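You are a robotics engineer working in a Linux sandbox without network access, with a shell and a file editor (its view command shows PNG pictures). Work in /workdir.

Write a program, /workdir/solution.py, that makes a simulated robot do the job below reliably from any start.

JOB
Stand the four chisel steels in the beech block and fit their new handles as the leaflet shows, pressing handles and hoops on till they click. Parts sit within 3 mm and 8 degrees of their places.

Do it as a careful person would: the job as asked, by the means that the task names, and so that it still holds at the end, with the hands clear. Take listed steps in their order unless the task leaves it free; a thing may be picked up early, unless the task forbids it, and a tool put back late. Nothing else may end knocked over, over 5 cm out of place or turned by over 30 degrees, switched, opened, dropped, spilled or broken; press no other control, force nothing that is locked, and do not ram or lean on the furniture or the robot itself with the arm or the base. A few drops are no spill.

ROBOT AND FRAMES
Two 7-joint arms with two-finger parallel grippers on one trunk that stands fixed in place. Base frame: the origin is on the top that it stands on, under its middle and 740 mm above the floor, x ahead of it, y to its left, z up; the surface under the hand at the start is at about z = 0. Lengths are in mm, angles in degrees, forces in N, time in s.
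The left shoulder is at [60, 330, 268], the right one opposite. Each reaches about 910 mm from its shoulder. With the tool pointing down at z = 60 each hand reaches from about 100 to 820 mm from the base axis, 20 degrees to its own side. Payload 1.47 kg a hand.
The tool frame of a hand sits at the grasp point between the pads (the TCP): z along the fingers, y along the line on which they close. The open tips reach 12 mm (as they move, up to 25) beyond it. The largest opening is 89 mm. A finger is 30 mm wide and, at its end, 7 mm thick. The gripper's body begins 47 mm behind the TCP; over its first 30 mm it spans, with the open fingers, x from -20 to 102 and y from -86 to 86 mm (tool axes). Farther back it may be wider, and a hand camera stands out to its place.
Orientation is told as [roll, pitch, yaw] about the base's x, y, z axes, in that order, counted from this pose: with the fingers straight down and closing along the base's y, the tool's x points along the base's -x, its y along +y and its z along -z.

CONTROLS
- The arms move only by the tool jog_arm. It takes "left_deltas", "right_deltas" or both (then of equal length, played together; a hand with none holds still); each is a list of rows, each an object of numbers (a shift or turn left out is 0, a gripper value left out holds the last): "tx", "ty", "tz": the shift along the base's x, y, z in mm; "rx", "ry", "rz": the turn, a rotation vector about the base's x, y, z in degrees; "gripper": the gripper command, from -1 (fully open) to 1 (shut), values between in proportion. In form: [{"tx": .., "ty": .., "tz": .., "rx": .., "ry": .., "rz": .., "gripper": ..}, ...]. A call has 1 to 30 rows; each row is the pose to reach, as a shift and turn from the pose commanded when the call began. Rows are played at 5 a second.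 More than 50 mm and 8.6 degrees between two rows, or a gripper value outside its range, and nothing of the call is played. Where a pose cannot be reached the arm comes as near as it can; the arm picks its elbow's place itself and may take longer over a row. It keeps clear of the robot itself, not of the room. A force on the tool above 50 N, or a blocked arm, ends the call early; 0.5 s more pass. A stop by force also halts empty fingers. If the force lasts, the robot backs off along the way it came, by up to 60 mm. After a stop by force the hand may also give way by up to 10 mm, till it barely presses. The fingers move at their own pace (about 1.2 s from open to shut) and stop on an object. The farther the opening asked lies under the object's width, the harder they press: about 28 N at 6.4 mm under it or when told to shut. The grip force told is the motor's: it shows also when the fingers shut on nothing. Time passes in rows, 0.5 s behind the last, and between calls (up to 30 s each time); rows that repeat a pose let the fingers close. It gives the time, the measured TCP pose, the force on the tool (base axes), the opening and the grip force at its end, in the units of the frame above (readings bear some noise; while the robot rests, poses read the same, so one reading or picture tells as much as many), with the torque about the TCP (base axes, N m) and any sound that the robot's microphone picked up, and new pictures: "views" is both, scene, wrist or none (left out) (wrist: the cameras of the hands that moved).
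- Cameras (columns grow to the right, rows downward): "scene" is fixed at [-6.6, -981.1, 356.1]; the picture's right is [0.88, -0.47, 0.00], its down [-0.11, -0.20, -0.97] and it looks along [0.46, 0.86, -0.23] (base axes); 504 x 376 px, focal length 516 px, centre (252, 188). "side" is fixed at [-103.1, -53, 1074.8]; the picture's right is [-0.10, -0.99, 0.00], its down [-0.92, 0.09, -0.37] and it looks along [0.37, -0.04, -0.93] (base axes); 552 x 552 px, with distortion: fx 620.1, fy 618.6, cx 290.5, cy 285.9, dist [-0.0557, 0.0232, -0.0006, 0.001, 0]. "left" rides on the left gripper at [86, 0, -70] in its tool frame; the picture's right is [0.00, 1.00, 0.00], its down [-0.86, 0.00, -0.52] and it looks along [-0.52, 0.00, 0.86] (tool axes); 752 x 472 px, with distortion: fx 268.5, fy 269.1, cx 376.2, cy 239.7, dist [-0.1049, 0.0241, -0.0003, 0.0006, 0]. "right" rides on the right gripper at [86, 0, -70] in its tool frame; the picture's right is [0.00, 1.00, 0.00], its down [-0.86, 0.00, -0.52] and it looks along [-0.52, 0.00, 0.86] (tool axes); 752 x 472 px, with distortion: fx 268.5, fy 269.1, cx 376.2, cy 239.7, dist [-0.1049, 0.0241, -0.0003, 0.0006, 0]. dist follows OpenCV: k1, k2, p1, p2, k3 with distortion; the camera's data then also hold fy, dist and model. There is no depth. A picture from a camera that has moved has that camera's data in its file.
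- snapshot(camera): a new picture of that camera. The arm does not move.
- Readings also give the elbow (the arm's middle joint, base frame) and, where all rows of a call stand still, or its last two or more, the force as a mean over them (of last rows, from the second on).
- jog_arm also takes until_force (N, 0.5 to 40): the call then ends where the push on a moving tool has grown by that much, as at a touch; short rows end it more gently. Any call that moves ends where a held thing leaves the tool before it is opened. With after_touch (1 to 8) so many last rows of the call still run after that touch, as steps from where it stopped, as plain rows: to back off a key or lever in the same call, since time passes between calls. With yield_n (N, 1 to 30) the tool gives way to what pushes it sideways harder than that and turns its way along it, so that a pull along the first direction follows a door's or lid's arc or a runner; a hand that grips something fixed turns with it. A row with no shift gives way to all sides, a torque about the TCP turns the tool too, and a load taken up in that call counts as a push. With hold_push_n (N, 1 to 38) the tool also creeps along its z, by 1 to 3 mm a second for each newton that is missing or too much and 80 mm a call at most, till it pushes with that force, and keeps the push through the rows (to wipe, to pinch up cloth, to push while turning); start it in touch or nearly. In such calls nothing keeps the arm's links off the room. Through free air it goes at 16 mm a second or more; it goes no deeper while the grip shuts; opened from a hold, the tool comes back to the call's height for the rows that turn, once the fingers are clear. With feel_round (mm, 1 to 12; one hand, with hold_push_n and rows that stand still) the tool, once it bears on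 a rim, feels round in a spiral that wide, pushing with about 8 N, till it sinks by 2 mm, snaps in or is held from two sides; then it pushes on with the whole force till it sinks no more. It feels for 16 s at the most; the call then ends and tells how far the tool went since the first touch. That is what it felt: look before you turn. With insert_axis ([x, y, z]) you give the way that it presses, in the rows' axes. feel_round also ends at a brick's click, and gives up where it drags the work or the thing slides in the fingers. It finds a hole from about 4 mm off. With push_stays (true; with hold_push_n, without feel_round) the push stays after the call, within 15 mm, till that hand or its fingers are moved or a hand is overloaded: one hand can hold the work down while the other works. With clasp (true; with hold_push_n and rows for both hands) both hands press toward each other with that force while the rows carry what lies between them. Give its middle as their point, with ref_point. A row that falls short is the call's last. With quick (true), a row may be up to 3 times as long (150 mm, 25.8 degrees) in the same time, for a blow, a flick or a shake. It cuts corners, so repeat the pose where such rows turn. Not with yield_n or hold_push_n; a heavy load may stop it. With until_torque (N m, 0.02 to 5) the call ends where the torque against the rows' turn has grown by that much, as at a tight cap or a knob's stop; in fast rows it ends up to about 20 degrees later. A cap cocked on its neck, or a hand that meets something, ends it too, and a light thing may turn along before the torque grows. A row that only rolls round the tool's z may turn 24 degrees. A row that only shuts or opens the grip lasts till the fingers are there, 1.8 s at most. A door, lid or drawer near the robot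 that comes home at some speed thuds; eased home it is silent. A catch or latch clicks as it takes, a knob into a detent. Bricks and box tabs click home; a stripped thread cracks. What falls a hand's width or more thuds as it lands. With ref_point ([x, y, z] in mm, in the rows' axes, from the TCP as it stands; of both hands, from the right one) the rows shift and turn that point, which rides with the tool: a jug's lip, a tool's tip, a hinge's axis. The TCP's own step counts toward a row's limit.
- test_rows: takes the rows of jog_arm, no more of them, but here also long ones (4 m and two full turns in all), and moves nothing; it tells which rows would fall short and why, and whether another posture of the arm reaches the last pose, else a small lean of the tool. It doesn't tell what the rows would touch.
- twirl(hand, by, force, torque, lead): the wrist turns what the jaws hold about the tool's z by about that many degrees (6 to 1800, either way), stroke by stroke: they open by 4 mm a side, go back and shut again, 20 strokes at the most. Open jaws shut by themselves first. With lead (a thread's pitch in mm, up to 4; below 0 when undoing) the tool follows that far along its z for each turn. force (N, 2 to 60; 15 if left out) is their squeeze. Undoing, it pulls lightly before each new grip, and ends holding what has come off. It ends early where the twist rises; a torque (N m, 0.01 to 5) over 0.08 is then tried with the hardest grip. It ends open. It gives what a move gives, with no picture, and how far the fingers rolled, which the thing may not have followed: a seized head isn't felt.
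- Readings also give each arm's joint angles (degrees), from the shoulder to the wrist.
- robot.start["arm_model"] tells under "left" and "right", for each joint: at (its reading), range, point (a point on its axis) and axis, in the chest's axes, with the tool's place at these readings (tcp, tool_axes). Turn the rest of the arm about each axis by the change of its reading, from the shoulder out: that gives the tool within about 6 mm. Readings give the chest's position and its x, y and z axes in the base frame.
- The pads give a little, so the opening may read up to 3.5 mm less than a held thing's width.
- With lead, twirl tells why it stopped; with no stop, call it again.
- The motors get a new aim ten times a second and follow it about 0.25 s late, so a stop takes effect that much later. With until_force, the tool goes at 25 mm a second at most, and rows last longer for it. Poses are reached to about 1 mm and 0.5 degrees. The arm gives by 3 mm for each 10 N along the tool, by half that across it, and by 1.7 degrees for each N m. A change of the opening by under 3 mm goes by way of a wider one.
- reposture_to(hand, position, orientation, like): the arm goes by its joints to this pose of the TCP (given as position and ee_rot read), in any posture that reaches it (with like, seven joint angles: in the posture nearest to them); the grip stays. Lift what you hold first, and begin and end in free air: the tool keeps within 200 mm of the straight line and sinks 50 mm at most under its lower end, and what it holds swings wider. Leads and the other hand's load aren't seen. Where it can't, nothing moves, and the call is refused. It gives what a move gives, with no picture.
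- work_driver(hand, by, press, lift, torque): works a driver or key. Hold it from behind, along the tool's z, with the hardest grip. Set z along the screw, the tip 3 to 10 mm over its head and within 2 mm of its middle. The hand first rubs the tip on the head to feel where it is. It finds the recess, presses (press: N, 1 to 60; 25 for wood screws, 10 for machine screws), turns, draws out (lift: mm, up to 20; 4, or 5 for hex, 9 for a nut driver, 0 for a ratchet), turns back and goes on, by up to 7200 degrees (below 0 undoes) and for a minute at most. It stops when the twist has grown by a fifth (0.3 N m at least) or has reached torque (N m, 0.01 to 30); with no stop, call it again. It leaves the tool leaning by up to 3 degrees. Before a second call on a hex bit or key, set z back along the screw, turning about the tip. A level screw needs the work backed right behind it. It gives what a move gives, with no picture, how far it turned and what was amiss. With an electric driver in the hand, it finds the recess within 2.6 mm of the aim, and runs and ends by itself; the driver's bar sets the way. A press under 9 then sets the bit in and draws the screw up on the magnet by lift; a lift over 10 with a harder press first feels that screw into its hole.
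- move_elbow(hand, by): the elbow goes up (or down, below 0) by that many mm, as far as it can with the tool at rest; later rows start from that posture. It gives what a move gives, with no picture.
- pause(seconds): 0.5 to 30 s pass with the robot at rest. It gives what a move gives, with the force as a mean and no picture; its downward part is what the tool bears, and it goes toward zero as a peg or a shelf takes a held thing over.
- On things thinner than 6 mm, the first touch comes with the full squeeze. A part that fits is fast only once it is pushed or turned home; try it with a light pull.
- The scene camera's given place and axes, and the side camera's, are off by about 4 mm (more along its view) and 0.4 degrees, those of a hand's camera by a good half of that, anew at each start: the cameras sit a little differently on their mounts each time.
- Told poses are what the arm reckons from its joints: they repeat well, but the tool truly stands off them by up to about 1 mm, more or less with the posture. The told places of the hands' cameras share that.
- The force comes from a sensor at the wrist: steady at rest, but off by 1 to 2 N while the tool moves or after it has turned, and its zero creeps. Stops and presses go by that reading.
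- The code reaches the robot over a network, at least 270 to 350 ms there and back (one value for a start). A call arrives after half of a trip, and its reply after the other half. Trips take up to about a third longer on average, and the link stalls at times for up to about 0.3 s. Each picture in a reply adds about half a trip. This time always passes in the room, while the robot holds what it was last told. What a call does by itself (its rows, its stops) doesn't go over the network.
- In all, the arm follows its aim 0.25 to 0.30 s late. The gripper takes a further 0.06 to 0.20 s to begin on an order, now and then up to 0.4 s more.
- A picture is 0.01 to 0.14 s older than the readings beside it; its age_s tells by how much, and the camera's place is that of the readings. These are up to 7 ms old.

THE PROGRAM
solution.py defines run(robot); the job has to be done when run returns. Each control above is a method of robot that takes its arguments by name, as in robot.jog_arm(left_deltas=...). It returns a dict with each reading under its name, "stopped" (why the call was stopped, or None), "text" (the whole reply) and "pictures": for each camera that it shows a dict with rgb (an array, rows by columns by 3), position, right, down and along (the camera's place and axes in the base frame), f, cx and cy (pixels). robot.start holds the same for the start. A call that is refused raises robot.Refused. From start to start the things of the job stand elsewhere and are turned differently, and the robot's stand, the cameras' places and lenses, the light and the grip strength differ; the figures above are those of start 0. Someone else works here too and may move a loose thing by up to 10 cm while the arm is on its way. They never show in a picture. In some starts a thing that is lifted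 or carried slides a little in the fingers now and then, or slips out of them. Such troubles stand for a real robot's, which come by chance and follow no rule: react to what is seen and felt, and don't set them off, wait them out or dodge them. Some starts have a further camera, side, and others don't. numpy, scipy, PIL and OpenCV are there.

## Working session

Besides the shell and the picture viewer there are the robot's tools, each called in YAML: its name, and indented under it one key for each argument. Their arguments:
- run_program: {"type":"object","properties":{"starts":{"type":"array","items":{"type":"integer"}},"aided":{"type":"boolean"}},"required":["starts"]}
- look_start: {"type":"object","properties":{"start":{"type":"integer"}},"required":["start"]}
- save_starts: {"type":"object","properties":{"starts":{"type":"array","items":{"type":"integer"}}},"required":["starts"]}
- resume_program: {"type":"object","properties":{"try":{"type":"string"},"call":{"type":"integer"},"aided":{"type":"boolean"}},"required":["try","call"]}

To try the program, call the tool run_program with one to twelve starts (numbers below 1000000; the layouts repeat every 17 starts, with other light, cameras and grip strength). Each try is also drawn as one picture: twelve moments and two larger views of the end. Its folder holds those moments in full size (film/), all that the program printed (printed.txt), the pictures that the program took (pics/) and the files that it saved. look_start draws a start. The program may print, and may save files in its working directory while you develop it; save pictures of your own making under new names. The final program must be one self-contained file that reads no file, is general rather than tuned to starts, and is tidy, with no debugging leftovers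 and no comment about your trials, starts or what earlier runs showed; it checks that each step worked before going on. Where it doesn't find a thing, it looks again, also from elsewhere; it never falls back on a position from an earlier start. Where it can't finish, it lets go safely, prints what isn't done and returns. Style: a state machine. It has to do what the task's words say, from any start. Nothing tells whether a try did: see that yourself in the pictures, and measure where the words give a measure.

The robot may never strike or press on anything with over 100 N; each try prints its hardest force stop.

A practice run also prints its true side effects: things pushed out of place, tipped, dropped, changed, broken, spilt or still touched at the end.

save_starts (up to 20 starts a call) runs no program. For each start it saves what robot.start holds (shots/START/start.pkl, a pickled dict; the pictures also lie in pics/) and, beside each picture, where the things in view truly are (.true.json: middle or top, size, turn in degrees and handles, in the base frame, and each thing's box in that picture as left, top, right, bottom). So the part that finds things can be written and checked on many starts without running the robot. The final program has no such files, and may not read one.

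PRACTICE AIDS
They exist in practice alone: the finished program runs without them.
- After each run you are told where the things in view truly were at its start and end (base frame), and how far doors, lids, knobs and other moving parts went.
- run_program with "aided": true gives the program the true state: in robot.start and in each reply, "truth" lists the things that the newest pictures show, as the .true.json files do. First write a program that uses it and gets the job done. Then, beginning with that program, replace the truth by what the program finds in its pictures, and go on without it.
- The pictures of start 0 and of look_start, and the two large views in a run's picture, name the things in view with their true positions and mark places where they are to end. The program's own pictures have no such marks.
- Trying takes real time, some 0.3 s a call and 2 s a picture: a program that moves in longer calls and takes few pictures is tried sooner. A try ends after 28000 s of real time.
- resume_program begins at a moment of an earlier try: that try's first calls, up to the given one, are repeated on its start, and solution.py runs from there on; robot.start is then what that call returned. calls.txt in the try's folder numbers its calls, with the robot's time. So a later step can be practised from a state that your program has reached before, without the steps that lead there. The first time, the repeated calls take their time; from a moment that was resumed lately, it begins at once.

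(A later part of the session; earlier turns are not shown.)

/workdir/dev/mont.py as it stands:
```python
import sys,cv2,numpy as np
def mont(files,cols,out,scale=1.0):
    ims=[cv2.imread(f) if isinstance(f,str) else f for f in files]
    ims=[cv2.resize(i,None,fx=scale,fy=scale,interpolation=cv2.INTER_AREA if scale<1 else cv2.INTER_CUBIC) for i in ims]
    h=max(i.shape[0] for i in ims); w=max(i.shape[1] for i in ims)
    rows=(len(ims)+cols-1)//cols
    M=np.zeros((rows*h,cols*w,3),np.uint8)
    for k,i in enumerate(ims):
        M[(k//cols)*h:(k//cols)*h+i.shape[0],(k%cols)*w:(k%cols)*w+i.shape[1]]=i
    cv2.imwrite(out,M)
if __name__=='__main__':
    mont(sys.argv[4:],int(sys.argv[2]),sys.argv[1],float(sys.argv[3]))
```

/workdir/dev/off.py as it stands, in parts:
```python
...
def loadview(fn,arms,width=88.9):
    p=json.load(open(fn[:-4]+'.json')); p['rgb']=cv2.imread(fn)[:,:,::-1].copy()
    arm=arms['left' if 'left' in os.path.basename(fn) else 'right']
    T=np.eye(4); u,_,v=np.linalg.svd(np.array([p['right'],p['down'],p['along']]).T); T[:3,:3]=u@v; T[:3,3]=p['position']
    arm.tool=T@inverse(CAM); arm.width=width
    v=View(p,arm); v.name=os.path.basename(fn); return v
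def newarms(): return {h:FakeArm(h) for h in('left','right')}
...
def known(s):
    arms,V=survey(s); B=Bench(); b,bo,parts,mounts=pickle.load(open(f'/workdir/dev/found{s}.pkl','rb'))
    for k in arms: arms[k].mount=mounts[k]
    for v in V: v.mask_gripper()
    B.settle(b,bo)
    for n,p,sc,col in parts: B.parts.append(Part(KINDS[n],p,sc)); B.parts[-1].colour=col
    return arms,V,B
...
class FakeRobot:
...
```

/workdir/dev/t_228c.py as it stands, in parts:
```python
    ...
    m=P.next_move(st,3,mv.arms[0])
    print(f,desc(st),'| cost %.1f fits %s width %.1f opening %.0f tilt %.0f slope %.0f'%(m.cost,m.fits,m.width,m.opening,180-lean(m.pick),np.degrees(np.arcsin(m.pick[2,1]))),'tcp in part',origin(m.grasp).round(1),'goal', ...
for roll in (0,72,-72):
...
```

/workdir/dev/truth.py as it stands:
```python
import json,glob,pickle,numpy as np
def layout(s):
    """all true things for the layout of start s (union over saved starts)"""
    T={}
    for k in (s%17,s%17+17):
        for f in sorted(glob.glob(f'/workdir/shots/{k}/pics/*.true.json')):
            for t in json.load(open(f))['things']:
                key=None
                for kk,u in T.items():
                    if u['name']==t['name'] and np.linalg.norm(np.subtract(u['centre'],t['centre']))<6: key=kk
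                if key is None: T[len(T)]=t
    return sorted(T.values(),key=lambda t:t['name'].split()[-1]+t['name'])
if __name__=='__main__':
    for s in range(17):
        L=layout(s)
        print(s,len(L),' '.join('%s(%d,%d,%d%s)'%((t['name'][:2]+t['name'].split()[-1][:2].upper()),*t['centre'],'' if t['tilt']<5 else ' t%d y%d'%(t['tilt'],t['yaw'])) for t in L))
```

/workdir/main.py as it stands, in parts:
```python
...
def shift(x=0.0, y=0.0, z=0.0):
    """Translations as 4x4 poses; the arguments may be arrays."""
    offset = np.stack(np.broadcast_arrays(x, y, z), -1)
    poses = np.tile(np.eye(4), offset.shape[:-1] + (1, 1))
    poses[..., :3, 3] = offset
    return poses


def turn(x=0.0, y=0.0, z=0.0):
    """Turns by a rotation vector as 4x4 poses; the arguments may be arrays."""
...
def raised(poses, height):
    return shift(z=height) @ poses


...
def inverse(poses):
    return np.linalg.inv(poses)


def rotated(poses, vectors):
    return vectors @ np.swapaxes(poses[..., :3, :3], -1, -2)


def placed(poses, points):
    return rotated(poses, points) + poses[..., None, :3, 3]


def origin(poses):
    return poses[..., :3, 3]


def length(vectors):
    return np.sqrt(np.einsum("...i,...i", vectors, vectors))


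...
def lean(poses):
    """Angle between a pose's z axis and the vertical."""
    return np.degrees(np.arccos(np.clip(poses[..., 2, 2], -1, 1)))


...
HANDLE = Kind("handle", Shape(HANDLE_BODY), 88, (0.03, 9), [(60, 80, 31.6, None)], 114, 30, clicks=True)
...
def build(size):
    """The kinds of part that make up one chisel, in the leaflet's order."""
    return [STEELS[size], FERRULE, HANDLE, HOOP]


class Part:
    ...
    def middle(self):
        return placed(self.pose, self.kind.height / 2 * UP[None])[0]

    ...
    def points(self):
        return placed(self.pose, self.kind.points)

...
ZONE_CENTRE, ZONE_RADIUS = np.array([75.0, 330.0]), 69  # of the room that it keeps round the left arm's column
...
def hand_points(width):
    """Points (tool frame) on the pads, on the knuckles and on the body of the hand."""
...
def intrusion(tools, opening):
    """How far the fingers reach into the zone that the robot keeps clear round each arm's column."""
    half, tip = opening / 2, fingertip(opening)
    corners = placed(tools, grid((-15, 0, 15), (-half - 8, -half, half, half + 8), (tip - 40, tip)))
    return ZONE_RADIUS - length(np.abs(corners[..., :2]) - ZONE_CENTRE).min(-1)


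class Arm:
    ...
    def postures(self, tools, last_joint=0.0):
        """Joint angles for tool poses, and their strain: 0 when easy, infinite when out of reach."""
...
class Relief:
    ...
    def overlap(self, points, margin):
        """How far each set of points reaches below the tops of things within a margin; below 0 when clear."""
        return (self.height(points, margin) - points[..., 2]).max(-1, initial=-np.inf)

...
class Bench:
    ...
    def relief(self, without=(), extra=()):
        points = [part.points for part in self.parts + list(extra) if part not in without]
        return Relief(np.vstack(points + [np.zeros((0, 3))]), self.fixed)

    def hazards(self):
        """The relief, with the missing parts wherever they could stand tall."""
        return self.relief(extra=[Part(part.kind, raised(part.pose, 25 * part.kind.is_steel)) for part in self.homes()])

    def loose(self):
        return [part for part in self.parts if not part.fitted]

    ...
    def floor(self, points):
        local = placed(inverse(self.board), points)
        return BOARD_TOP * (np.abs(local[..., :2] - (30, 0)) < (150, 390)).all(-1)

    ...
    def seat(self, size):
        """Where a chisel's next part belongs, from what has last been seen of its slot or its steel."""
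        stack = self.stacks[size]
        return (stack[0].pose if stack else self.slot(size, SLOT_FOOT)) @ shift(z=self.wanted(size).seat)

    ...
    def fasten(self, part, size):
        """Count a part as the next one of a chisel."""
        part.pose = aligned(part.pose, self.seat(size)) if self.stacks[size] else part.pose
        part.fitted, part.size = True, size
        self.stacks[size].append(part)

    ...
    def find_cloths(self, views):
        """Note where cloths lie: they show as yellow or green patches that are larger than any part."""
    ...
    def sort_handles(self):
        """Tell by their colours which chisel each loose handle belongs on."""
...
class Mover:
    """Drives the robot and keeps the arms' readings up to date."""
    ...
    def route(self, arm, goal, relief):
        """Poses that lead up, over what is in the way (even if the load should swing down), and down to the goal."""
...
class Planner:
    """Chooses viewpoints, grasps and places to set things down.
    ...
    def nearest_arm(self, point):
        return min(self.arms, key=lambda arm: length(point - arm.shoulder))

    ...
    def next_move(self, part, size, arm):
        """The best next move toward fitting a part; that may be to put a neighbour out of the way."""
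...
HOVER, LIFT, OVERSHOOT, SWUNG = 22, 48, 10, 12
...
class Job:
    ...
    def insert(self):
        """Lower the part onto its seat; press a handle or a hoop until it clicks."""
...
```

run_program:
  starts: [239,243,244,245,246,247,250,251,252,253,254,258]

```text
start 239: the program ran to its end; ended at 1463 s after 646 calls; force stops 0; side effects: none; picture: runs/047_start239/film.png
truly, at the start (base frame, mm): narrow chisel steel middle [419.0, 385.0, 88.0], turned -90.0 degrees; brass ferrule middle [314.0, 557.0, 8.0], turned -158.0 degrees; medium chisel steel middle [339.0, 465.0, 88.0], turned -90.0 degrees; brass ferrule middle [200.0, 133.0, 20.0], turned 142.0 degrees; wide chisel steel middle [419.0, 465.0, 88.0], turned -90.0 degrees; brass ferrule middle [379.0, 509.0, 20.0], turned -171.0 degrees; broadest chisel steel middle [458.0, 86.0, 19.0], turned -175.0 degrees; brass ferrule middle [397.0, 153.0, 20.0], turned 154.0 degrees; ash handle middle [123.0, -9.0, 57.0], turned 42.0 degrees; steel hoop middle [90.0, -209.0, 6.0], turned 66.0 degrees; boxwood handle middle [515.0, -101.0, 57.0], turned 74.0 degrees; steel hoop middle [410.0, 57.0, 18.0], turned 85.0 degrees; stained handle middle [459.0, -139.0, 69.0], turned -158.0 degrees; steel hoop middle [172.0, 219.0, 18.0], turned -173.0 degrees; walnut handle middle [382.0, -140.0, 69.0], turned 137.0 degrees; steel hoop middle [364.0, 84.0, 18.0], turned -26.0 degrees
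truly, at the end (base frame, mm): narrow chisel steel middle [284.0, 267.0, 100.0], turned -90.0 degrees; brass ferrule middle [284.0, 33.0, 148.0], turned 92.0 degrees; medium chisel steel middle [285.0, 189.0, 100.0], turned -90.0 degrees; brass ferrule middle [285.0, 189.0, 148.0], turned 174.0 degrees; wide chisel steel middle [284.0, 111.0, 100.0], turned -90.0 degrees; brass ferrule middle [284.0, 110.0, 148.0], turned 119.0 degrees; broadest chisel steel middle [284.0, 33.0, 100.0], turned -90.0 degrees; brass ferrule middle [283.0, 267.0, 148.0], turned 168.0 degrees; ash handle middle [283.0, 267.0, 200.0], turned -2.0 degrees; steel hoop middle [283.0, 33.0, 249.0], turned 176.0 degrees; boxwood handle middle [286.0, 189.0, 200.0], turned 122.0 degrees; steel hoop middle [283.0, 267.0, 249.0], turned 120.0 degrees; stained handle middle [283.0, 111.0, 200.0], turned -113.0 degrees; steel hoop middle [283.0, 111.0, 249.0], turned -169.0 degrees; walnut handle middle [283.0, 33.0, 200.0], turned 168.0 degrees; steel hoop middle [286.0, 189.0, 249.0], turned -24.0 degrees
carry: the left arm was stopped: stopped in row 12 (left hand): the held thing left the tool; the commanded pose is now the measured one
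a 22 mm steel is not where it was
the 22 mm steel stopped 40 mm short of its seat
the 22 mm steel stopped 41 mm short of its seat
the 22 mm steel stopped 41 mm short of its seat
the 22 mm steel stopped 41 mm short of its seat
the 22 mm steel stopped 41 mm short of its seat
align: the 30 mm steel doesn't sit in the fingers as it should
align: the 30 mm steel doesn't sit in the fingers as it should
carry: the right arm can't get there
carry: the left arm was stopped: stopped in row 17 (left hand): the held thing left the tool; the commanded pose is now the measured one
a ferrule is not where it was
a hoop is not where it was
carry: no way found for the right arm
carry: no way found for the right arm
carry: no way found for the right arm
carry: no way found for the right arm
carry: no way found for the right arm
carry: no way found for the right arm
a hoop is not where it was
carry: no way found for the right arm
carry: no way found for the right arm
All four chisels are fitted.

start 243: the program ran to its end; ended at 1082 s after 474 calls; force stops 0; side effects: none; picture: runs/047_start243/film.png
truly, at the start (base frame, mm): narrow chisel steel middle [469.0, 135.0, 88.0], turned -90.0 degrees; brass ferrule middle [393.0, 281.0, 20.0], turned 178.0 degrees; medium chisel steel middle [389.0, 215.0, 88.0], turned -90.0 degrees; brass ferrule middle [271.0, 305.0, 12.0], turned -1.0 degrees; wide chisel steel middle [469.0, 215.0, 88.0], turned -90.0 degrees; brass ferrule middle [288.0, 92.0, 20.0], turned 154.0 degrees; broadest chisel steel middle [234.0, -37.0, 16.0], turned -51.0 degrees; brass ferrule middle [171.0, 44.0, 8.0], turned 8.0 degrees; ash handle middle [157.0, -128.0, 15.0], turned 79.0 degrees; steel hoop middle [249.0, -366.0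, 18.0], turned 14.0 degrees; boxwood handle middle [424.0, -391.0, 69.0], turned -143.0 degrees; steel hoop middle [152.0, -225.0, 6.0], turned 19.0 degrees; stained handle middle [430.0, -182.0, 69.0], turned 146.0 degrees; steel hoop middle [470.0, -485.0, 18.0], turned -37.0 degrees; walnut handle middle [225.0, -481.0, 69.0], turned -178.0 degrees; steel hoop middle [181.0, -311.0, 6.0], turned 58.0 degrees
truly, at the end (base frame, mm): narrow chisel steel middle [336.0, 17.0, 100.0], turned -90.0 degrees; brass ferrule middle [334.0, -139.0, 148.0], turned 129.0 degrees; medium chisel steel middle [334.0, -61.0, 100.0], turned -90.0 degrees; brass ferrule middle [335.0, -217.0, 148.0], turned 139.0 degrees; wide chisel steel middle [334.0, -139.0, 100.0], turned -90.0 degrees; brass ferrule middle [336.0, 17.0, 148.0], turned 159.0 degrees; broadest chisel steel middle [335.0, -217.0, 100.0], turned -90.0 degrees; brass ferrule middle [335.0, -61.0, 148.0], turned 13.0 degrees; ash handle middle [336.0, 17.0, 200.0], turned 45.0 degrees; steel hoop middle [334.0, -61.0, 249.0], turned 74.0 degrees; boxwood handle middle [334.0, -61.0, 200.0], turned -98.0 degrees; steel hoop middle [334.0, -139.0, 249.0], turned 4.0 degrees; stained handle middle [334.0, -139.0, 200.0], turned 160.0 degrees; steel hoop middle [334.0, -217.0, 249.0], turned 8.0 degrees; walnut handle middle [334.0, -217.0, 200.0], turned -165.0 degrees; steel hoop middle [336.0, 17.0, 249.0], turned 102.0 degrees
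All four chisels are fitted.

start 244: the program ran to its end; ended at 1241 s after 549 calls; force stops 0; side effects: none; picture: runs/047_start244/film.png
truly, at the start (base frame, mm): narrow chisel steel middle [469.0, 235.0, 88.0], turned -90.0 degrees; brass ferrule middle [263.0, 346.0, 20.0], turned 100.0 degrees; medium chisel steel middle [389.0, 315.0, 88.0], turned -90.0 degrees; brass ferrule middle [251.0, -27.0, 20.0], turned -47.0 degrees; wide chisel steel middle [469.0, 315.0, 88.0], turned -90.0 degrees; brass ferrule middle [242.0, 198.0, 20.0], turned -90.0 degrees; broadest chisel steel middle [217.0, 154.0, 15.0], turned -123.0 degrees; brass ferrule middle [422.0, 13.0, 20.0], turned -170.0 degrees; ash handle middle [534.0, -252.0, 57.0], turned -85.0 degrees; steel hoop middle [471.0, -340.0, 18.0], turned -104.0 degrees; boxwood handle middle [496.0, -133.0, 69.0], turned -96.0 degrees; steel hoop middle [182.0, -341.0, 6.0], turned -85.0 degrees; stained handle middle [171.0, -171.0, 57.0], turned 102.0 degrees; steel hoop middle [244.0, -96.0, 18.0], turned -145.0 degrees; walnut handle middle [433.0, -47.0, 69.0], turned 2.0 degrees; steel hoop middle [371.0, -220.0, 18.0], turned -156.0 degrees
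truly, at the end (base frame, mm): narrow chisel steel middle [335.0, 117.0, 100.0], turned -85.0 degrees; brass ferrule middle [335.0, -117.0, 148.0], turned 22.0 degrees; medium chisel steel middle [334.0, 39.0, 100.0], turned -90.0 degrees; brass ferrule middle [335.0, 117.0, 148.0], turned -47.0 degrees; wide chisel steel middle [334.0, -39.0, 100.0], turned -90.0 degrees; brass ferrule middle [334.0, -39.0, 148.0], turned -120.0 degrees; broadest chisel steel middle [334.0, -117.0, 100.0], turned 90.0 degrees; brass ferrule middle [334.0, 39.0, 148.0], turned -171.0 degrees; ash handle middle [336.0, 117.0, 200.0], turned -40.0 degrees; steel hoop middle [334.0, -39.0, 249.0], turned -60.0 degrees; boxwood handle middle [334.0, 39.0, 200.0], turned -66.0 degrees; steel hoop middle [334.0, -117.0, 249.0], turned 34.0 degrees; stained handle middle [334.0, -39.0, 200.0], turned 27.0 degrees; steel hoop middle [336.0, 117.0, 249.0], turned -146.0 degrees; walnut handle middle [334.0, -117.0, 200.0], turned 0.0 degrees; steel hoop middle [333.0, 39.0, 249.0], turned -125.0 degrees
carry: the left arm was stopped: stopped in row 12 (left hand): the held thing left the tool; the commanded pose is now the measured one
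a ferrule is not where it was
carry: the right arm was stopped: stopped in row 8 (right hand): the held thing left the tool; the commanded pose is now the measured one
a handle is not where it was
All four chisels are fitted.

start 245: the program ran to its end; ended at 1416 s after 593 calls; force stops 0; side effects: none; picture: runs/047_start245/film.png
truly, at the start (base frame, mm): narrow chisel steel middle [469.0, 135.0, 88.0], turned -90.0 degrees; brass ferrule middle [171.0, 86.0, 8.0], turned 127.0 degrees; medium chisel steel middle [389.0, 215.0, 88.0], turned -90.0 degrees; brass ferrule middle [525.0, 162.0, 13.0], turned 63.0 degrees; wide chisel steel middle [469.0, 215.0, 88.0], turned -90.0 degrees; brass ferrule middle [546.0, 209.0, 8.0], turned 68.0 degrees; broadest chisel steel middle [502.0, 301.0, 10.0], turned -99.0 degrees; brass ferrule middle [156.0, 203.0, 8.0], turned -20.0 degrees; ash handle middle [447.0, -117.0, 69.0], turned 76.0 degrees; steel hoop middle [220.0, -146.0, 18.0], turned -157.0 degrees; boxwood handle middle [464.0, -238.0, 69.0], turned 20.0 degrees; steel hoop middle [414.0, -284.0, 18.0], turned 89.0 degrees; stained handle middle [466.0, -59.0, 69.0], turned -174.0 degrees; steel hoop middle [208.0, -309.0, 14.0], turned 36.0 degrees; walnut handle middle [463.0, -183.0, 69.0], turned 71.0 degrees; steel hoop middle [244.0, -484.0, 18.0], turned -121.0 degrees
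truly, at the end (base frame, mm): narrow chisel steel middle [334.0, 17.0, 100.0], turned -90.0 degrees; brass ferrule middle [334.0, -139.0, 148.0], turned 81.0 degrees; medium chisel steel middle [334.0, -62.0, 100.0], turned -90.0 degrees; brass ferrule middle [335.0, -217.0, 148.0], turned 173.0 degrees; wide chisel steel middle [334.0, -139.0, 100.0], turned -90.0 degrees; brass ferrule middle [334.0, -62.0, 148.0], turned 14.0 degrees; broadest chisel steel middle [335.0, -217.0, 100.0], turned -90.0 degrees; brass ferrule middle [334.0, 17.0, 148.0], turned -20.0 degrees; ash handle middle [334.0, 17.0, 200.0], turned 105.0 degrees; steel hoop middle [334.0, -139.0, 249.0], turned -142.0 degrees; boxwood handle middle [334.0, -62.0, 200.0], turned 106.0 degrees; steel hoop middle [333.0, 17.0, 249.0], turned 135.0 degrees; stained handle middle [334.0, -139.0, 200.0], turned -174.0 degrees; steel hoop middle [334.0, -217.0, 249.0], turned 43.0 degrees; walnut handle middle [334.0, -217.0, 200.0], turned 71.0 degrees; steel hoop middle [334.0, -62.0, 249.0], turned -30.0 degrees
carry: the left arm was stopped: stopped in row 5 (left hand): the held thing left the tool; the commanded pose is now the measured one
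a 10 mm steel is not where it was
take: the left arm was stopped: stopped in row 6 (left hand): the held thing left the tool; the commanded pose is now the measured one
a 16 mm steel is not where it was
take: the fingers did not get hold of the 30 mm steel
align: the 30 mm steel doesn't sit in the fingers as it should
carry: the right arm was stopped: stopped in row 11 (right hand): the held thing left the tool; the commanded pose is now the measured one
a handle is not where it was
a hoop is not where it was
All four chisels are fitted.

start 246: the program ran to its end; ended at 961 s after 421 calls; force stops 0; side effects: none; picture: runs/047_start246/film.png
truly, at the start (base frame, mm): narrow chisel steel middle [419.0, 285.0, 88.0], turned -90.0 degrees; brass ferrule middle [201.0, 386.0, 20.0], turned -105.0 degrees; medium chisel steel middle [339.0, 365.0, 88.0], turned -90.0 degrees; brass ferrule middle [517.0, 371.0, 8.0], turned -27.0 degrees; wide chisel steel middle [419.0, 365.0, 88.0], turned -90.0 degrees; brass ferrule middle [340.0, 417.0, 20.0], turned 70.0 degrees; broadest chisel steel middle [404.0, 484.0, 12.0], turned 11.0 degrees; brass ferrule middle [420.0, 216.0, 20.0], turned 94.0 degrees; ash handle middle [139.0, 66.0, 57.0], turned 143.0 degrees; steel hoop middle [200.0, 8.0, 18.0], turned 154.0 degrees; boxwood handle middle [413.0, -89.0, 69.0], turned 180.0 degrees; steel hoop middle [84.0, -210.0, 6.0], turned 93.0 degrees; stained handle middle [370.0, -198.0, 69.0], turned -174.0 degrees; steel hoop middle [334.0, -144.0, 18.0], turned -40.0 degrees; walnut handle middle [452.0, -331.0, 69.0], turned -145.0 degrees; steel hoop middle [216.0, -348.0, 14.0], turned 32.0 degrees
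truly, at the end (base frame, mm): narrow chisel steel middle [284.0, 167.0, 100.0], turned -90.0 degrees; brass ferrule middle [284.0, 12.0, 148.0], turned -180.0 degrees; medium chisel steel middle [284.0, 90.0, 100.0], turned -90.0 degrees; brass ferrule middle [286.0, -66.0, 148.0], turned -86.0 degrees; wide chisel steel middle [284.0, 11.0, 100.0], turned -90.0 degrees; brass ferrule middle [284.0, 89.0, 148.0], turned 9.0 degrees; broadest chisel steel middle [286.0, -67.0, 100.0], turned -90.0 degrees; brass ferrule middle [285.0, 167.0, 148.0], turned 79.0 degrees; ash handle middle [284.0, 167.0, 200.0], turned 173.0 degrees; steel hoop middle [284.0, 90.0, 249.0], turned 169.0 degrees; boxwood handle middle [284.0, 90.0, 200.0], turned -166.0 degrees; steel hoop middle [284.0, 11.0, 249.0], turned 63.0 degrees; stained handle middle [284.0, 11.0, 200.0], turned -142.0 degrees; steel hoop middle [284.0, 167.0, 249.0], turned -9.0 degrees; walnut handle middle [286.0, -67.0, 200.0], turned -101.0 degrees; steel hoop middle [286.0, -67.0, 249.0], turned 99.0 degrees
All four chisels are fitted.

start 247: the program ran to its end; ended at 1020 s after 437 calls; force stops 0; side effects: none; picture: runs/047_start247/film.png
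truly, at the start (base frame, mm): narrow chisel steel middle [469.0, 385.0, 88.0], turned -90.0 degrees; brass ferrule middle [201.0, 119.0, 8.0], turned -102.0 degrees; medium chisel steel middle [389.0, 465.0, 88.0], turned -90.0 degrees; brass ferrule middle [397.0, 536.0, 20.0], turned -118.0 degrees; wide chisel steel middle [469.0, 465.0, 88.0], turned -90.0 degrees; brass ferrule middle [163.0, 367.0, 8.0], turned 171.0 degrees; broadest chisel steel middle [434.0, 217.0, 21.0], turned 133.0 degrees; brass ferrule middle [533.0, 464.0, 8.0], turned -45.0 degrees; ash handle middle [326.0, -194.0, 69.0], turned 3.0 degrees; steel hoop middle [125.0, 211.0, 6.0], turned -14.0 degrees; boxwood handle middle [432.0, 136.0, 69.0], turned 58.0 degrees; steel hoop middle [437.0, -295.0, 6.0], turned 178.0 degrees; stained handle middle [329.0, -49.0, 69.0], turned 54.0 degrees; steel hoop middle [229.0, 68.0, 18.0], turned -89.0 degrees; walnut handle middle [174.0, 64.0, 57.0], turned 57.0 degrees; steel hoop middle [412.0, -143.0, 18.0], turned 38.0 degrees
truly, at the end (base frame, mm): narrow chisel steel middle [335.0, 267.0, 100.0], turned -90.0 degrees; brass ferrule middle [334.0, 189.0, 148.0], turned -73.0 degrees; medium chisel steel middle [334.0, 189.0, 100.0], turned -90.0 degrees; brass ferrule middle [335.0, 33.0, 148.0], turned 165.0 degrees; wide chisel steel middle [334.0, 111.0, 100.0], turned -90.0 degrees; brass ferrule middle [335.0, 267.0, 148.0], turned 76.0 degrees; broadest chisel steel middle [336.0, 33.0, 100.0], turned -90.0 degrees; brass ferrule middle [335.0, 111.0, 148.0], turned -105.0 degrees; ash handle middle [335.0, 267.0, 200.0], turned 45.0 degrees; steel hoop middle [335.0, 267.0, 249.0], turned -17.0 degrees; boxwood handle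 middle [334.0, 189.0, 200.0], turned 58.0 degrees; steel hoop middle [336.0, 33.0, 249.0], turned -137.0 degrees; stained handle middle [334.0, 111.0, 200.0], turned 69.0 degrees; steel hoop middle [334.0, 111.0, 249.0], turned -73.0 degrees; walnut handle middle [336.0, 33.0, 200.0], turned 71.0 degrees; steel hoop middle [334.0, 189.0, 249.0], turned 67.0 degrees
carry: the left arm can't get there
All four chisels are fitted.

start 250: the program ran to its end; ended at 1153 s after 488 calls; force stops 0; side effects: none; picture: runs/047_start250/film.png
truly, at the start (base frame, mm): narrow chisel steel middle [469.0, 335.0, 88.0], turned -90.0 degrees; brass ferrule middle [169.0, 424.0, 8.0], turned -46.0 degrees; medium chisel steel middle [389.0, 415.0, 88.0], turned -90.0 degrees; brass ferrule middle [179.0, 149.0, 8.0], turned 8.0 degrees; wide chisel steel middle [469.0, 415.0, 88.0], turned -90.0 degrees; brass ferrule middle [448.0, 505.0, 8.0], turned 106.0 degrees; broadest chisel steel middle [442.0, 238.0, 19.0], turned 36.0 degrees; brass ferrule middle [512.0, 319.0, 20.0], turned 20.0 degrees; ash handle middle [226.0, 79.0, 69.0], turned 1.0 degrees; steel hoop middle [256.0, -250.0, 18.0], turned -142.0 degrees; boxwood handle middle [442.0, -31.0, 69.0], turned 120.0 degrees; steel hoop middle [231.0, -81.0, 18.0], turned -101.0 degrees; stained handle middle [161.0, -179.0, 57.0], turned 12.0 degrees; steel hoop middle [141.0, 81.0, 6.0], turned -118.0 degrees; walnut handle middle [470.0, 81.0, 69.0], turned -49.0 degrees; steel hoop middle [204.0, 29.0, 13.0], turned -95.0 degrees
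truly, at the end (base frame, mm): narrow chisel steel middle [336.0, 217.0, 100.0], turned -90.0 degrees; brass ferrule middle [336.0, 217.0, 148.0], turned -108.0 degrees; medium chisel steel middle [334.0, 139.0, 100.0], turned -90.0 degrees; brass ferrule middle [335.0, -17.0, 148.0], turned -20.0 degrees; wide chisel steel middle [336.0, 61.0, 100.0], turned -90.0 degrees; brass ferrule middle [334.0, 139.0, 148.0], turned 48.0 degrees; broadest chisel steel middle [334.0, -17.0, 100.0], turned 90.0 degrees; brass ferrule middle [335.0, 61.0, 148.0], turned -24.0 degrees; ash handle middle [336.0, 217.0, 200.0], turned 29.0 degrees; steel hoop middle [336.0, 61.0, 249.0], turned -112.0 degrees; boxwood handle middle [334.0, 139.0, 200.0], turned 135.0 degrees; steel hoop middle [337.0, 217.0, 249.0], turned -57.0 degrees; stained handle middle [336.0, 61.0, 200.0], turned -77.0 degrees; steel hoop middle [334.0, 139.0, 249.0], turned -132.0 degrees; walnut handle middle [334.0, -17.0, 200.0], turned -64.0 degrees; steel hoop middle [334.0, -17.0, 249.0], turned -85.0 degrees
approach: the right arm can't get there
All four chisels are fitted.

start 251: the program ran to its end; ended at 1193 s after 528 calls; force stops 0; side effects: none; picture: runs/047_start251/film.png
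truly, at the start (base frame, mm): narrow chisel steel middle [469.0, 335.0, 88.0], turned -90.0 degrees; brass ferrule middle [185.0, 388.0, 8.0], turned -116.0 degrees; medium chisel steel middle [389.0, 415.0, 88.0], turned -90.0 degrees; brass ferrule middle [285.0, 447.0, 20.0], turned -110.0 degrees; wide chisel steel middle [469.0, 415.0, 88.0], turned -90.0 degrees; brass ferrule middle [205.0, 118.0, 14.0], turned -52.0 degrees; broadest chisel steel middle [487.0, 29.0, 19.0], turned -27.0 degrees; brass ferrule middle [445.0, 112.0, 20.0], turned 49.0 degrees; ash handle middle [510.0, -61.0, 69.0], turned 7.0 degrees; steel hoop middle [223.0, -293.0, 14.0], turned 100.0 degrees; boxwood handle middle [187.0, -103.0, 57.0], turned -29.0 degrees; steel hoop middle [485.0, -242.0, 18.0], turned -1.0 degrees; stained handle middle [175.0, 82.0, 19.0], turned -67.0 degrees; steel hoop middle [330.0, -255.0, 18.0], turned -171.0 degrees; walnut handle middle [324.0, -311.0, 57.0], turned 14.0 degrees; steel hoop middle [237.0, -20.0, 18.0], turned -26.0 degrees
truly, at the end (base frame, mm): narrow chisel steel middle [336.0, 217.0, 100.0], turned -90.0 degrees; brass ferrule middle [335.0, 61.0, 148.0], turned 168.0 degrees; medium chisel steel middle [335.0, 139.0, 100.0], turned -90.0 degrees; brass ferrule middle [335.0, 217.0, 148.0], turned -154.0 degrees; wide chisel steel middle [336.0, 61.0, 100.0], turned -90.0 degrees; brass ferrule middle [335.0, -17.0, 148.0], turned 3.0 degrees; broadest chisel steel middle [335.0, -17.0, 100.0], turned -90.0 degrees; brass ferrule middle [336.0, 139.0, 148.0], turned 49.0 degrees; ash handle middle [336.0, 217.0, 200.0], turned 37.0 degrees; steel hoop middle [335.0, -17.0, 249.0], turned 41.0 degrees; boxwood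 handle middle [335.0, 139.0, 200.0], turned 16.0 degrees; steel hoop middle [335.0, 139.0, 249.0], turned 43.0 degrees; stained handle middle [336.0, 61.0, 200.0], turned -74.0 degrees; steel hoop middle [336.0, 217.0, 249.0], turned -125.0 degrees; walnut handle middle [335.0, -17.0, 200.0], turned 59.0 degrees; steel hoop middle [336.0, 61.0, 249.0], turned -26.0 degrees
All four chisels are fitted.

start 252: the program ran to its end; ended at 1165 s after 504 calls; force stops 0; side effects: none; picture: runs/047_start252/film.png
truly, at the start (base frame, mm): narrow chisel steel middle [419.0, 85.0, 88.0], turned -90.0 degrees; brass ferrule middle [139.0, -60.0, 8.0], turned 141.0 degrees; medium chisel steel middle [339.0, 165.0, 88.0], turned -90.0 degrees; brass ferrule middle [268.0, 251.0, 13.0], turned -150.0 degrees; wide chisel steel middle [419.0, 165.0, 88.0], turned -90.0 degrees; brass ferrule middle [334.0, 214.0, 20.0], turned 8.0 degrees; broadest chisel steel middle [161.0, -141.0, 15.0], turned -142.0 degrees; brass ferrule middle [429.0, -159.0, 20.0], turned -139.0 degrees; ash handle middle [368.0, -326.0, 69.0], turned -43.0 degrees; steel hoop middle [107.0, -123.0, 6.0], turned -10.0 degrees; boxwood handle middle [371.0, -176.0, 69.0], turned 133.0 degrees; steel hoop middle [25.0, -441.0, 6.0], turned 52.0 degrees; stained handle middle [371.0, -256.0, 69.0], turned 46.0 degrees; steel hoop middle [456.0, -270.0, 18.0], turned -14.0 degrees; walnut handle middle [224.0, -527.0, 69.0], turned 82.0 degrees; steel hoop middle [378.0, -119.0, 18.0], turned 12.0 degrees
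truly, at the end (base frame, mm): narrow chisel steel middle [284.0, -33.0, 100.0], turned -90.0 degrees; brass ferrule middle [285.0, -189.0, 148.0], turned 97.0 degrees; medium chisel steel middle [286.0, -111.0, 100.0], turned -90.0 degrees; brass ferrule middle [285.0, -267.0, 148.0], turned 166.0 degrees; wide chisel steel middle [285.0, -189.0, 100.0], turned -90.0 degrees; brass ferrule middle [285.0, -111.0, 148.0], turned -37.0 degrees; broadest chisel steel middle [286.0, -267.0, 100.0], turned -90.0 degrees; brass ferrule middle [284.0, -32.0, 148.0], turned -110.0 degrees; ash handle middle [284.0, -33.0, 200.0], turned 1.0 degrees; steel hoop middle [286.0, -111.0, 249.0], turned 3.0 degrees; boxwood handle middle [286.0, -111.0, 200.0], turned 146.0 degrees; steel hoop middle [286.0, -267.0, 249.0], turned 169.0 degrees; stained handle middle [284.0, -189.0, 200.0], turned 62.0 degrees; steel hoop middle [284.0, -189.0, 249.0], turned 17.0 degrees; walnut handle middle [286.0, -267.0, 200.0], turned 158.0 degrees; steel hoop middle [284.0, -33.0, 249.0], turned 27.0 degrees
a ferrule is not where it was
carry: the right arm was stopped: stopped in row 23 (right hand): the held thing left the tool; the commanded pose is now the measured one
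a hoop is not where it was
All four chisels are fitted.

start 253: the program ran to its end; ended at 1602 s after 695 calls; force stops 0; side effects: none; picture: runs/047_start253/film.png
truly, at the start (base frame, mm): narrow chisel steel middle [469.0, 185.0, 88.0], turned -90.0 degrees; brass ferrule middle [175.0, 50.0, 8.0], turned 91.0 degrees; medium chisel steel middle [389.0, 265.0, 88.0], turned -90.0 degrees; brass ferrule middle [166.0, 225.0, 8.0], turned -95.0 degrees; wide chisel steel middle [469.0, 265.0, 88.0], turned -90.0 degrees; brass ferrule middle [332.0, 138.0, 20.0], turned 177.0 degrees; broadest chisel steel middle [318.0, 277.0, 21.0], turned -162.0 degrees; brass ferrule middle [201.0, 285.0, 8.0], turned -17.0 degrees; ash handle middle [220.0, -233.0, 69.0], turned -63.0 degrees; steel hoop middle [508.0, -55.0, 18.0], turned -61.0 degrees; boxwood handle middle [232.0, -434.0, 69.0], turned -16.0 degrees; steel hoop middle [139.0, -103.0, 6.0], turned 72.0 degrees; stained handle middle [500.0, 45.0, 69.0], turned 80.0 degrees; steel hoop middle [235.0, 8.0, 18.0], turned -23.0 degrees; walnut handle middle [573.0, -501.0, 15.0], turned -81.0 degrees; steel hoop middle [328.0, -454.0, 6.0], turned -167.0 degrees
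truly, at the end (base frame, mm): narrow chisel steel middle [334.0, 67.0, 100.0], turned -90.0 degrees; brass ferrule middle [334.0, -167.0, 148.0], turned 91.0 degrees; medium chisel steel middle [334.0, -11.0, 100.0], turned -90.0 degrees; brass ferrule middle [334.0, -11.0, 148.0], turned -98.0 degrees; wide chisel steel middle [334.0, -89.0, 100.0], turned -90.0 degrees; brass ferrule middle [334.0, 68.0, 148.0], turned 150.0 degrees; broadest chisel steel middle [334.0, -167.0, 100.0], turned 90.0 degrees; brass ferrule middle [334.0, -90.0, 148.0], turned -62.0 degrees; ash handle middle [334.0, 67.0, 200.0], turned -37.0 degrees; steel hoop middle [334.0, -89.0, 249.0], turned -59.0 degrees; boxwood handle middle [333.0, -11.0, 200.0], turned -3.0 degrees; steel hoop middle [334.0, -167.0, 249.0], turned -96.0 degrees; stained handle middle [334.0, -89.0, 200.0], turned 51.0 degrees; steel hoop middle [334.0, 67.0, 249.0], turned -8.0 degrees; walnut handle middle [334.0, -167.0, 200.0], turned -61.0 degrees; steel hoop middle [333.0, -11.0, 249.0], turned -94.0 degrees
carry: the left arm was stopped: stopped in row 13 (left hand): the held thing left the tool; the commanded pose is now the measured one
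a hoop is not where it was
a hoop is not where it was
a hoop is not where it was
All four chisels are fitted.

start 254: the program ran to its end; ended at 1080 s after 477 calls; force stops 0; side effects: none; picture: runs/047_start254/film.png
truly, at the start (base frame, mm): narrow chisel steel middle [419.0, 285.0, 88.0], turned -90.0 degrees; brass ferrule middle [278.0, 430.0, 20.0], turned 158.0 degrees; medium chisel steel middle [339.0, 365.0, 88.0], turned -90.0 degrees; brass ferrule middle [399.0, 161.0, 20.0], turned 119.0 degrees; wide chisel steel middle [419.0, 365.0, 88.0], turned -90.0 degrees; brass ferrule middle [248.0, 324.0, 20.0], turned -38.0 degrees; broadest chisel steel middle [569.0, 433.0, 7.0], turned -52.0 degrees; brass ferrule middle [130.0, 88.0, 8.0], turned -4.0 degrees; ash handle middle [281.0, -196.0, 69.0], turned -175.0 degrees; steel hoop middle [158.0, 2.0, 14.0], turned -103.0 degrees; boxwood handle middle [43.0, -96.0, 15.0], turned 139.0 degrees; steel hoop middle [426.0, -64.0, 18.0], turned 118.0 degrees; stained handle middle [380.0, -332.0, 69.0], turned -33.0 degrees; steel hoop middle [379.0, 115.0, 18.0], turned -19.0 degrees; walnut handle middle [205.0, -323.0, 27.0], turned 96.0 degrees; steel hoop middle [556.0, -208.0, 6.0], turned 122.0 degrees
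truly, at the end (base frame, mm): narrow chisel steel middle [284.0, 167.0, 100.0], turned -90.0 degrees; brass ferrule middle [284.0, 11.0, 148.0], turned 84.0 degrees; medium chisel steel middle [284.0, 89.0, 100.0], turned -90.0 degrees; brass ferrule middle [284.0, 167.0, 148.0], turned 102.0 degrees; wide chisel steel middle [284.0, 11.0, 100.0], turned -90.0 degrees; brass ferrule middle [284.0, 89.0, 148.0], turned -83.0 degrees; broadest chisel steel middle [285.0, -67.0, 100.0], turned -90.0 degrees; brass ferrule middle [286.0, -67.0, 148.0], turned -34.0 degrees; ash handle middle [284.0, 167.0, 200.0], turned -148.0 degrees; steel hoop middle [286.0, -67.0, 249.0], turned -139.0 degrees; boxwood handle middle [284.0, 89.0, 200.0], turned 60.0 degrees; steel hoop middle [284.0, 11.0, 249.0], turned 136.0 degrees; stained handle middle [284.0, 11.0, 200.0], turned 28.0 degrees; steel hoop middle [283.0, 167.0, 249.0], turned -20.0 degrees; walnut handle middle [286.0, -67.0, 200.0], turned -169.0 degrees; steel hoop middle [283.0, 89.0, 249.0], turned 152.0 degrees
carry: no way found for the right arm
a hoop is not where it was
All four chisels are fitted.

start 258: the program ran to its end; ended at 1191 s after 506 calls; force stops 0; side effects: none; picture: runs/047_start258/film.png
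truly, at the start (base frame, mm): narrow chisel steel middle [469.0, 235.0, 88.0], turned -90.0 degrees; brass ferrule middle [526.0, 243.0, 14.0], turned -76.0 degrees; medium chisel steel middle [389.0, 315.0, 88.0], turned -90.0 degrees; brass ferrule middle [217.0, 329.0, 20.0], turned 4.0 degrees; wide chisel steel middle [469.0, 315.0, 88.0], turned -90.0 degrees; brass ferrule middle [427.0, 365.0, 20.0], turned 178.0 degrees; broadest chisel steel middle [249.0, 96.0, 20.0], turned -148.0 degrees; brass ferrule middle [491.0, 109.0, 20.0], turned 115.0 degrees; ash handle middle [443.0, -261.0, 69.0], turned -43.0 degrees; steel hoop middle [251.0, -444.0, 6.0], turned 114.0 degrees; boxwood handle middle [218.0, -109.0, 69.0], turned -164.0 degrees; steel hoop middle [398.0, -429.0, 6.0], turned 4.0 degrees; stained handle middle [293.0, -238.0, 69.0], turned -29.0 degrees; steel hoop middle [461.0, -85.0, 18.0], turned 143.0 degrees; walnut handle middle [472.0, -371.0, 69.0], turned -118.0 degrees; steel hoop middle [463.0, -142.0, 18.0], turned 94.0 degrees
truly, at the end (base frame, mm): narrow chisel steel middle [334.0, 117.0, 100.0], turned -90.0 degrees; brass ferrule middle [334.0, -118.0, 148.0], turned -148.0 degrees; medium chisel steel middle [334.0, 39.0, 100.0], turned -90.0 degrees; brass ferrule middle [334.0, -39.0, 148.0], turned -55.0 degrees; wide chisel steel middle [334.0, -39.0, 100.0], turned -90.0 degrees; brass ferrule middle [334.0, 117.0, 148.0], turned 132.0 degrees; broadest chisel steel middle [334.0, -117.0, 100.0], turned -90.0 degrees; brass ferrule middle [334.0, 39.0, 148.0], turned 99.0 degrees; ash handle middle [334.0, 117.0, 200.0], turned 1.0 degrees; steel hoop middle [334.0, -39.0, 249.0], turned -172.0 degrees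; boxwood handle middle [333.0, 39.0, 200.0], turned -179.0 degrees; steel hoop middle [333.0, -117.0, 249.0], turned 174.0 degrees; stained handle middle [334.0, -39.0, 200.0], turned -13.0 degrees; steel hoop middle [334.0, 117.0, 249.0], turned 158.0 degrees; walnut handle middle [334.0, -117.0, 200.0], turned -73.0 degrees; steel hoop middle [333.0, 39.0, 249.0], turned 124.0 degrees
All four chisels are fitted.
```

```bash
cd /workdir; cat > dev/t_sweep.py <<'E'
"""offline: plan + route for every part of a layout, optionally shoved"""
from off import *
import sys
seed=int(sys.argv[1]); K=int(sys.argv[2]); rng=np.random.default_rng(seed)
def put(arm,tool):
    arm.tool=tool; arm.joints=arm.postures(tool[None])[0][0]
def trial(B,mv,P,p,size):
    for a in mv.arms: a.shunned=[]; a.load=np.zeros((0,3)); put(a,a.parked)
    m=P.next_move(p,size,P.nearest_arm(p.middle))
    if not m: return 'NONE',None
    arm=m.arm; tips=placed(m.pick,hand_points(round(m.opening))[0])[:,2].min(); out=''
    try: mv.route(arm,raised(m.pick,m.part.points[:,2].max()+14-tips),B.hazards())
    except OutOfReach: out+='APPROACH '
    away=origin(m.pick)[:2]-np.copysign(ZONE_CENTRE,origin(m.pick)[:2]); away*=max(0,intrusion(m.pick,m.width))/length(away)
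    put(arm,shift(*away,LIFT)@m.pick); kind=m.part.kind; arm.load=placed(inverse(m.grasp),kind.points)
    h=kind.height if kind.is_steel and lean(m.goal)>45 else kind.entry+HOVER
    try: mv.route(arm,raised(m.goal,h)@m.grasp,B.relief([m.part]))
    except OutOfReach: out+='CARRY '; CASES.append((arm.name,arm.tool,arm.joints,arm.load,raised(m.goal,h)@m.grasp,B.relief([m.part]).heights.astype(np.float16)))
    return out,m
CASES=[]
for s in map(int,sys.argv[3:]):
    arms,V,B=known(s); mv=Mover(FakeRobot(0)); P=Planner(B,mv.arms); B.find_cloths(V); B.sort_handles(); del V; n=0
    for step in range(4):
        todo=[p for p in B.loose() if p.kind in [build(k)[step] for k in range(4)]]
        todo.sort(key=lambda p:p.upright==(p.kind is HANDLE))
        for p in todo:
            size=p.size if p.size is not None else [k for k in range(4) if len(B.stacks[k])==step][0]
            home=p.pose; rel=B.relief([p])
            for k in range(K+1):
                p.pose=home
                if k:
                    if p.kind.is_steel and p.upright: break
                    for _ in range(30):
                        p.pose=shift(*rotated(turn(z=rng.uniform(0,360)),np.array([rng.uniform(40,100),0,0])))@home
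                        f=B.floor(p.points); p.pose=raised(p.pose,f.max()-p.points[:,2].min())
                        if f.min()==f.max() and rel.overlap(p.points,6)<0.5 and p.points[:,0].min()>0 and np.abs(p.points[:,1]).max()<600: break
                    else: continue
                r,m=trial(B,mv,P,p,size); n+=1
                if r: print(s%17,'home' if not k else 'shoved',p.kind.name,p.middle.round(),'lean %.0f'%lean(p.pose),r,*((m.arm.name,'c%.0f'%m.cost,'fit' if m.fits else 'park','tilt %.0f'%(180-lean(m.pick)),'other' if m.part is not p else '') if m else ()),flush=True)
            p.pose=B.seat(size); B.fasten(p,size)
    print('layout',s%17,'trials',n,flush=True)
    pickle.dump(CASES,open('/tmp/cases%d.pkl'%seed,'wb'))
E
(timeout 400 python dev/t_sweep.py 1 2 35 34 36 37 38 39 40 41 42 > /tmp/s1.txt 2>&1 &); timeout 400 python dev/t_sweep.py 2 2 50 49 48 47 46 45 44 43; sleep 5; cat /tmp/s1.txt
```

```text
16 home handle [ 43. -96.  15.] lean 88 CARRY  right c13 fit tilt 45 
layout 16 trials 42
layout 15 trials 40
layout 14 trials 42
layout 13 trials 42
layout 12 trials 42
layout 11 trials 40
layout 10 trials 42
9 shoved ferrule [626. 455.   8.] lean 0 APPROACH CARRY  left c1 fit tilt 0 
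layout 9 trials 42
layout 1 trials 42
layout 0 trials 42
2 shoved ferrule [649. 373.   8.] lean 0 APPROACH CARRY  left c1 fit tilt 0 
layout 2 trials 42
layout 3 trials 40
layout 4 trials 42
layout 5 trials 40
layout 6 trials 42
layout 7 trials 42
```

```bash
cd /workdir; python - <<'E'
import sys; sys.path.insert(0,'dev')
from off import *
arms=newarms()
F=sorted(glob.glob('runs/047_start239/pics/*.png'))
for f in F:
    n=int(os.path.basename(f)[:3])
    if n>=430 and n<=650:
        v=loadview(f,arms); print(v.name,origin(v.tool).round(),'tilt %.0f'%(180-lean(v.tool)),end=' | ')
E
```

```text
433_right.png [ 370. -159.  192.] tilt 12 | 436_right.png [ 382. -138.  162.] tilt 0 | 443_right.png [286.  35. 269.] tilt 0 | 454_left.png [418.  39. 193.] tilt 12 | 456_left.png [398.  40.  72.] tilt 25 | 460_left.png [421.  61.  61.] tilt 0 | 467_left.png [290. 275. 306.] tilt 0 | 469_left.png [298. 276. 306.] tilt 0 | 476_left.png [379.  74. 193.] tilt 12 | 479_left.png [370.  84.  57.] tilt 12 | 483_left.png [358.  85.  66.] tilt 15 | 490_left.png [278. 188. 309.] tilt 15 | 500_right.png [  89. -168.  194.] tilt 25 | 504_right.png [  89. -192.   78.] tilt 25 | 507_right.png [  90. -207.   53.] tilt 30 | 510_right.png [ 175. -167.  193.] tilt 12 | 512_right.png [ 112. -132.  192.] tilt 12 | 515_right.png [ 190. -267.  192.] tilt 12 | 517_right.png [ 172. -275.  195.] tilt 25 | 521_left.png [148. 183. 196.] tilt 25 | 524_left.png [159. 236. 157.] tilt 25 | 528_left.png [169. 217.  67.] tilt 30 | 535_left.png [284. 109. 310.] tilt 30 | 544_right.png [  13. -175.  194.] tilt 25 | 547_right.png [   3. -227.   58.] tilt 25 | 551_right.png [  -9. -209.   53.] tilt 30 | 569_right.png [ 362. -436.  228.] tilt 0 | 572_right.png [ 202. -436.  228.] tilt 15 | 575_right.png [ 242. -116.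  229.] tilt 0 | 578_right.png [482. -76. 229.] tilt 0 | 580_right.png [ 483. -275.  229.] tilt 0 | 582_right.png [ -17. -193.  223.] tilt 12 | 586_right.png [   3. -192.  224.] tilt 12 | 589_right.png [ 166. -166.  192.] tilt 12 | 591_right.png [ 166. -166.  194.] tilt 25 | 593_right.png [  54. -191.  195.] tilt 25 | 597_right.png [ 205. -320.  195.] tilt 25 | 600_right.png [  13. -174.  195.] tilt 25 | 603_right.png [   3. -227.   58.] tilt 25 | 606_right.png [  -9. -209.   53.] tilt 30 | 617_right.png [287.  30. 309.] tilt 30 | 620_right.png [291.  27. 312.] tilt 34 | 628_left.png [283. 267. 300.] tilt 0 | 636_left.png [282. 267. 300.] tilt 0 | 638_left.png [282. 190. 299.] tilt 0 | 647_left.png [282. 190. 300.] tilt 0 | 
```

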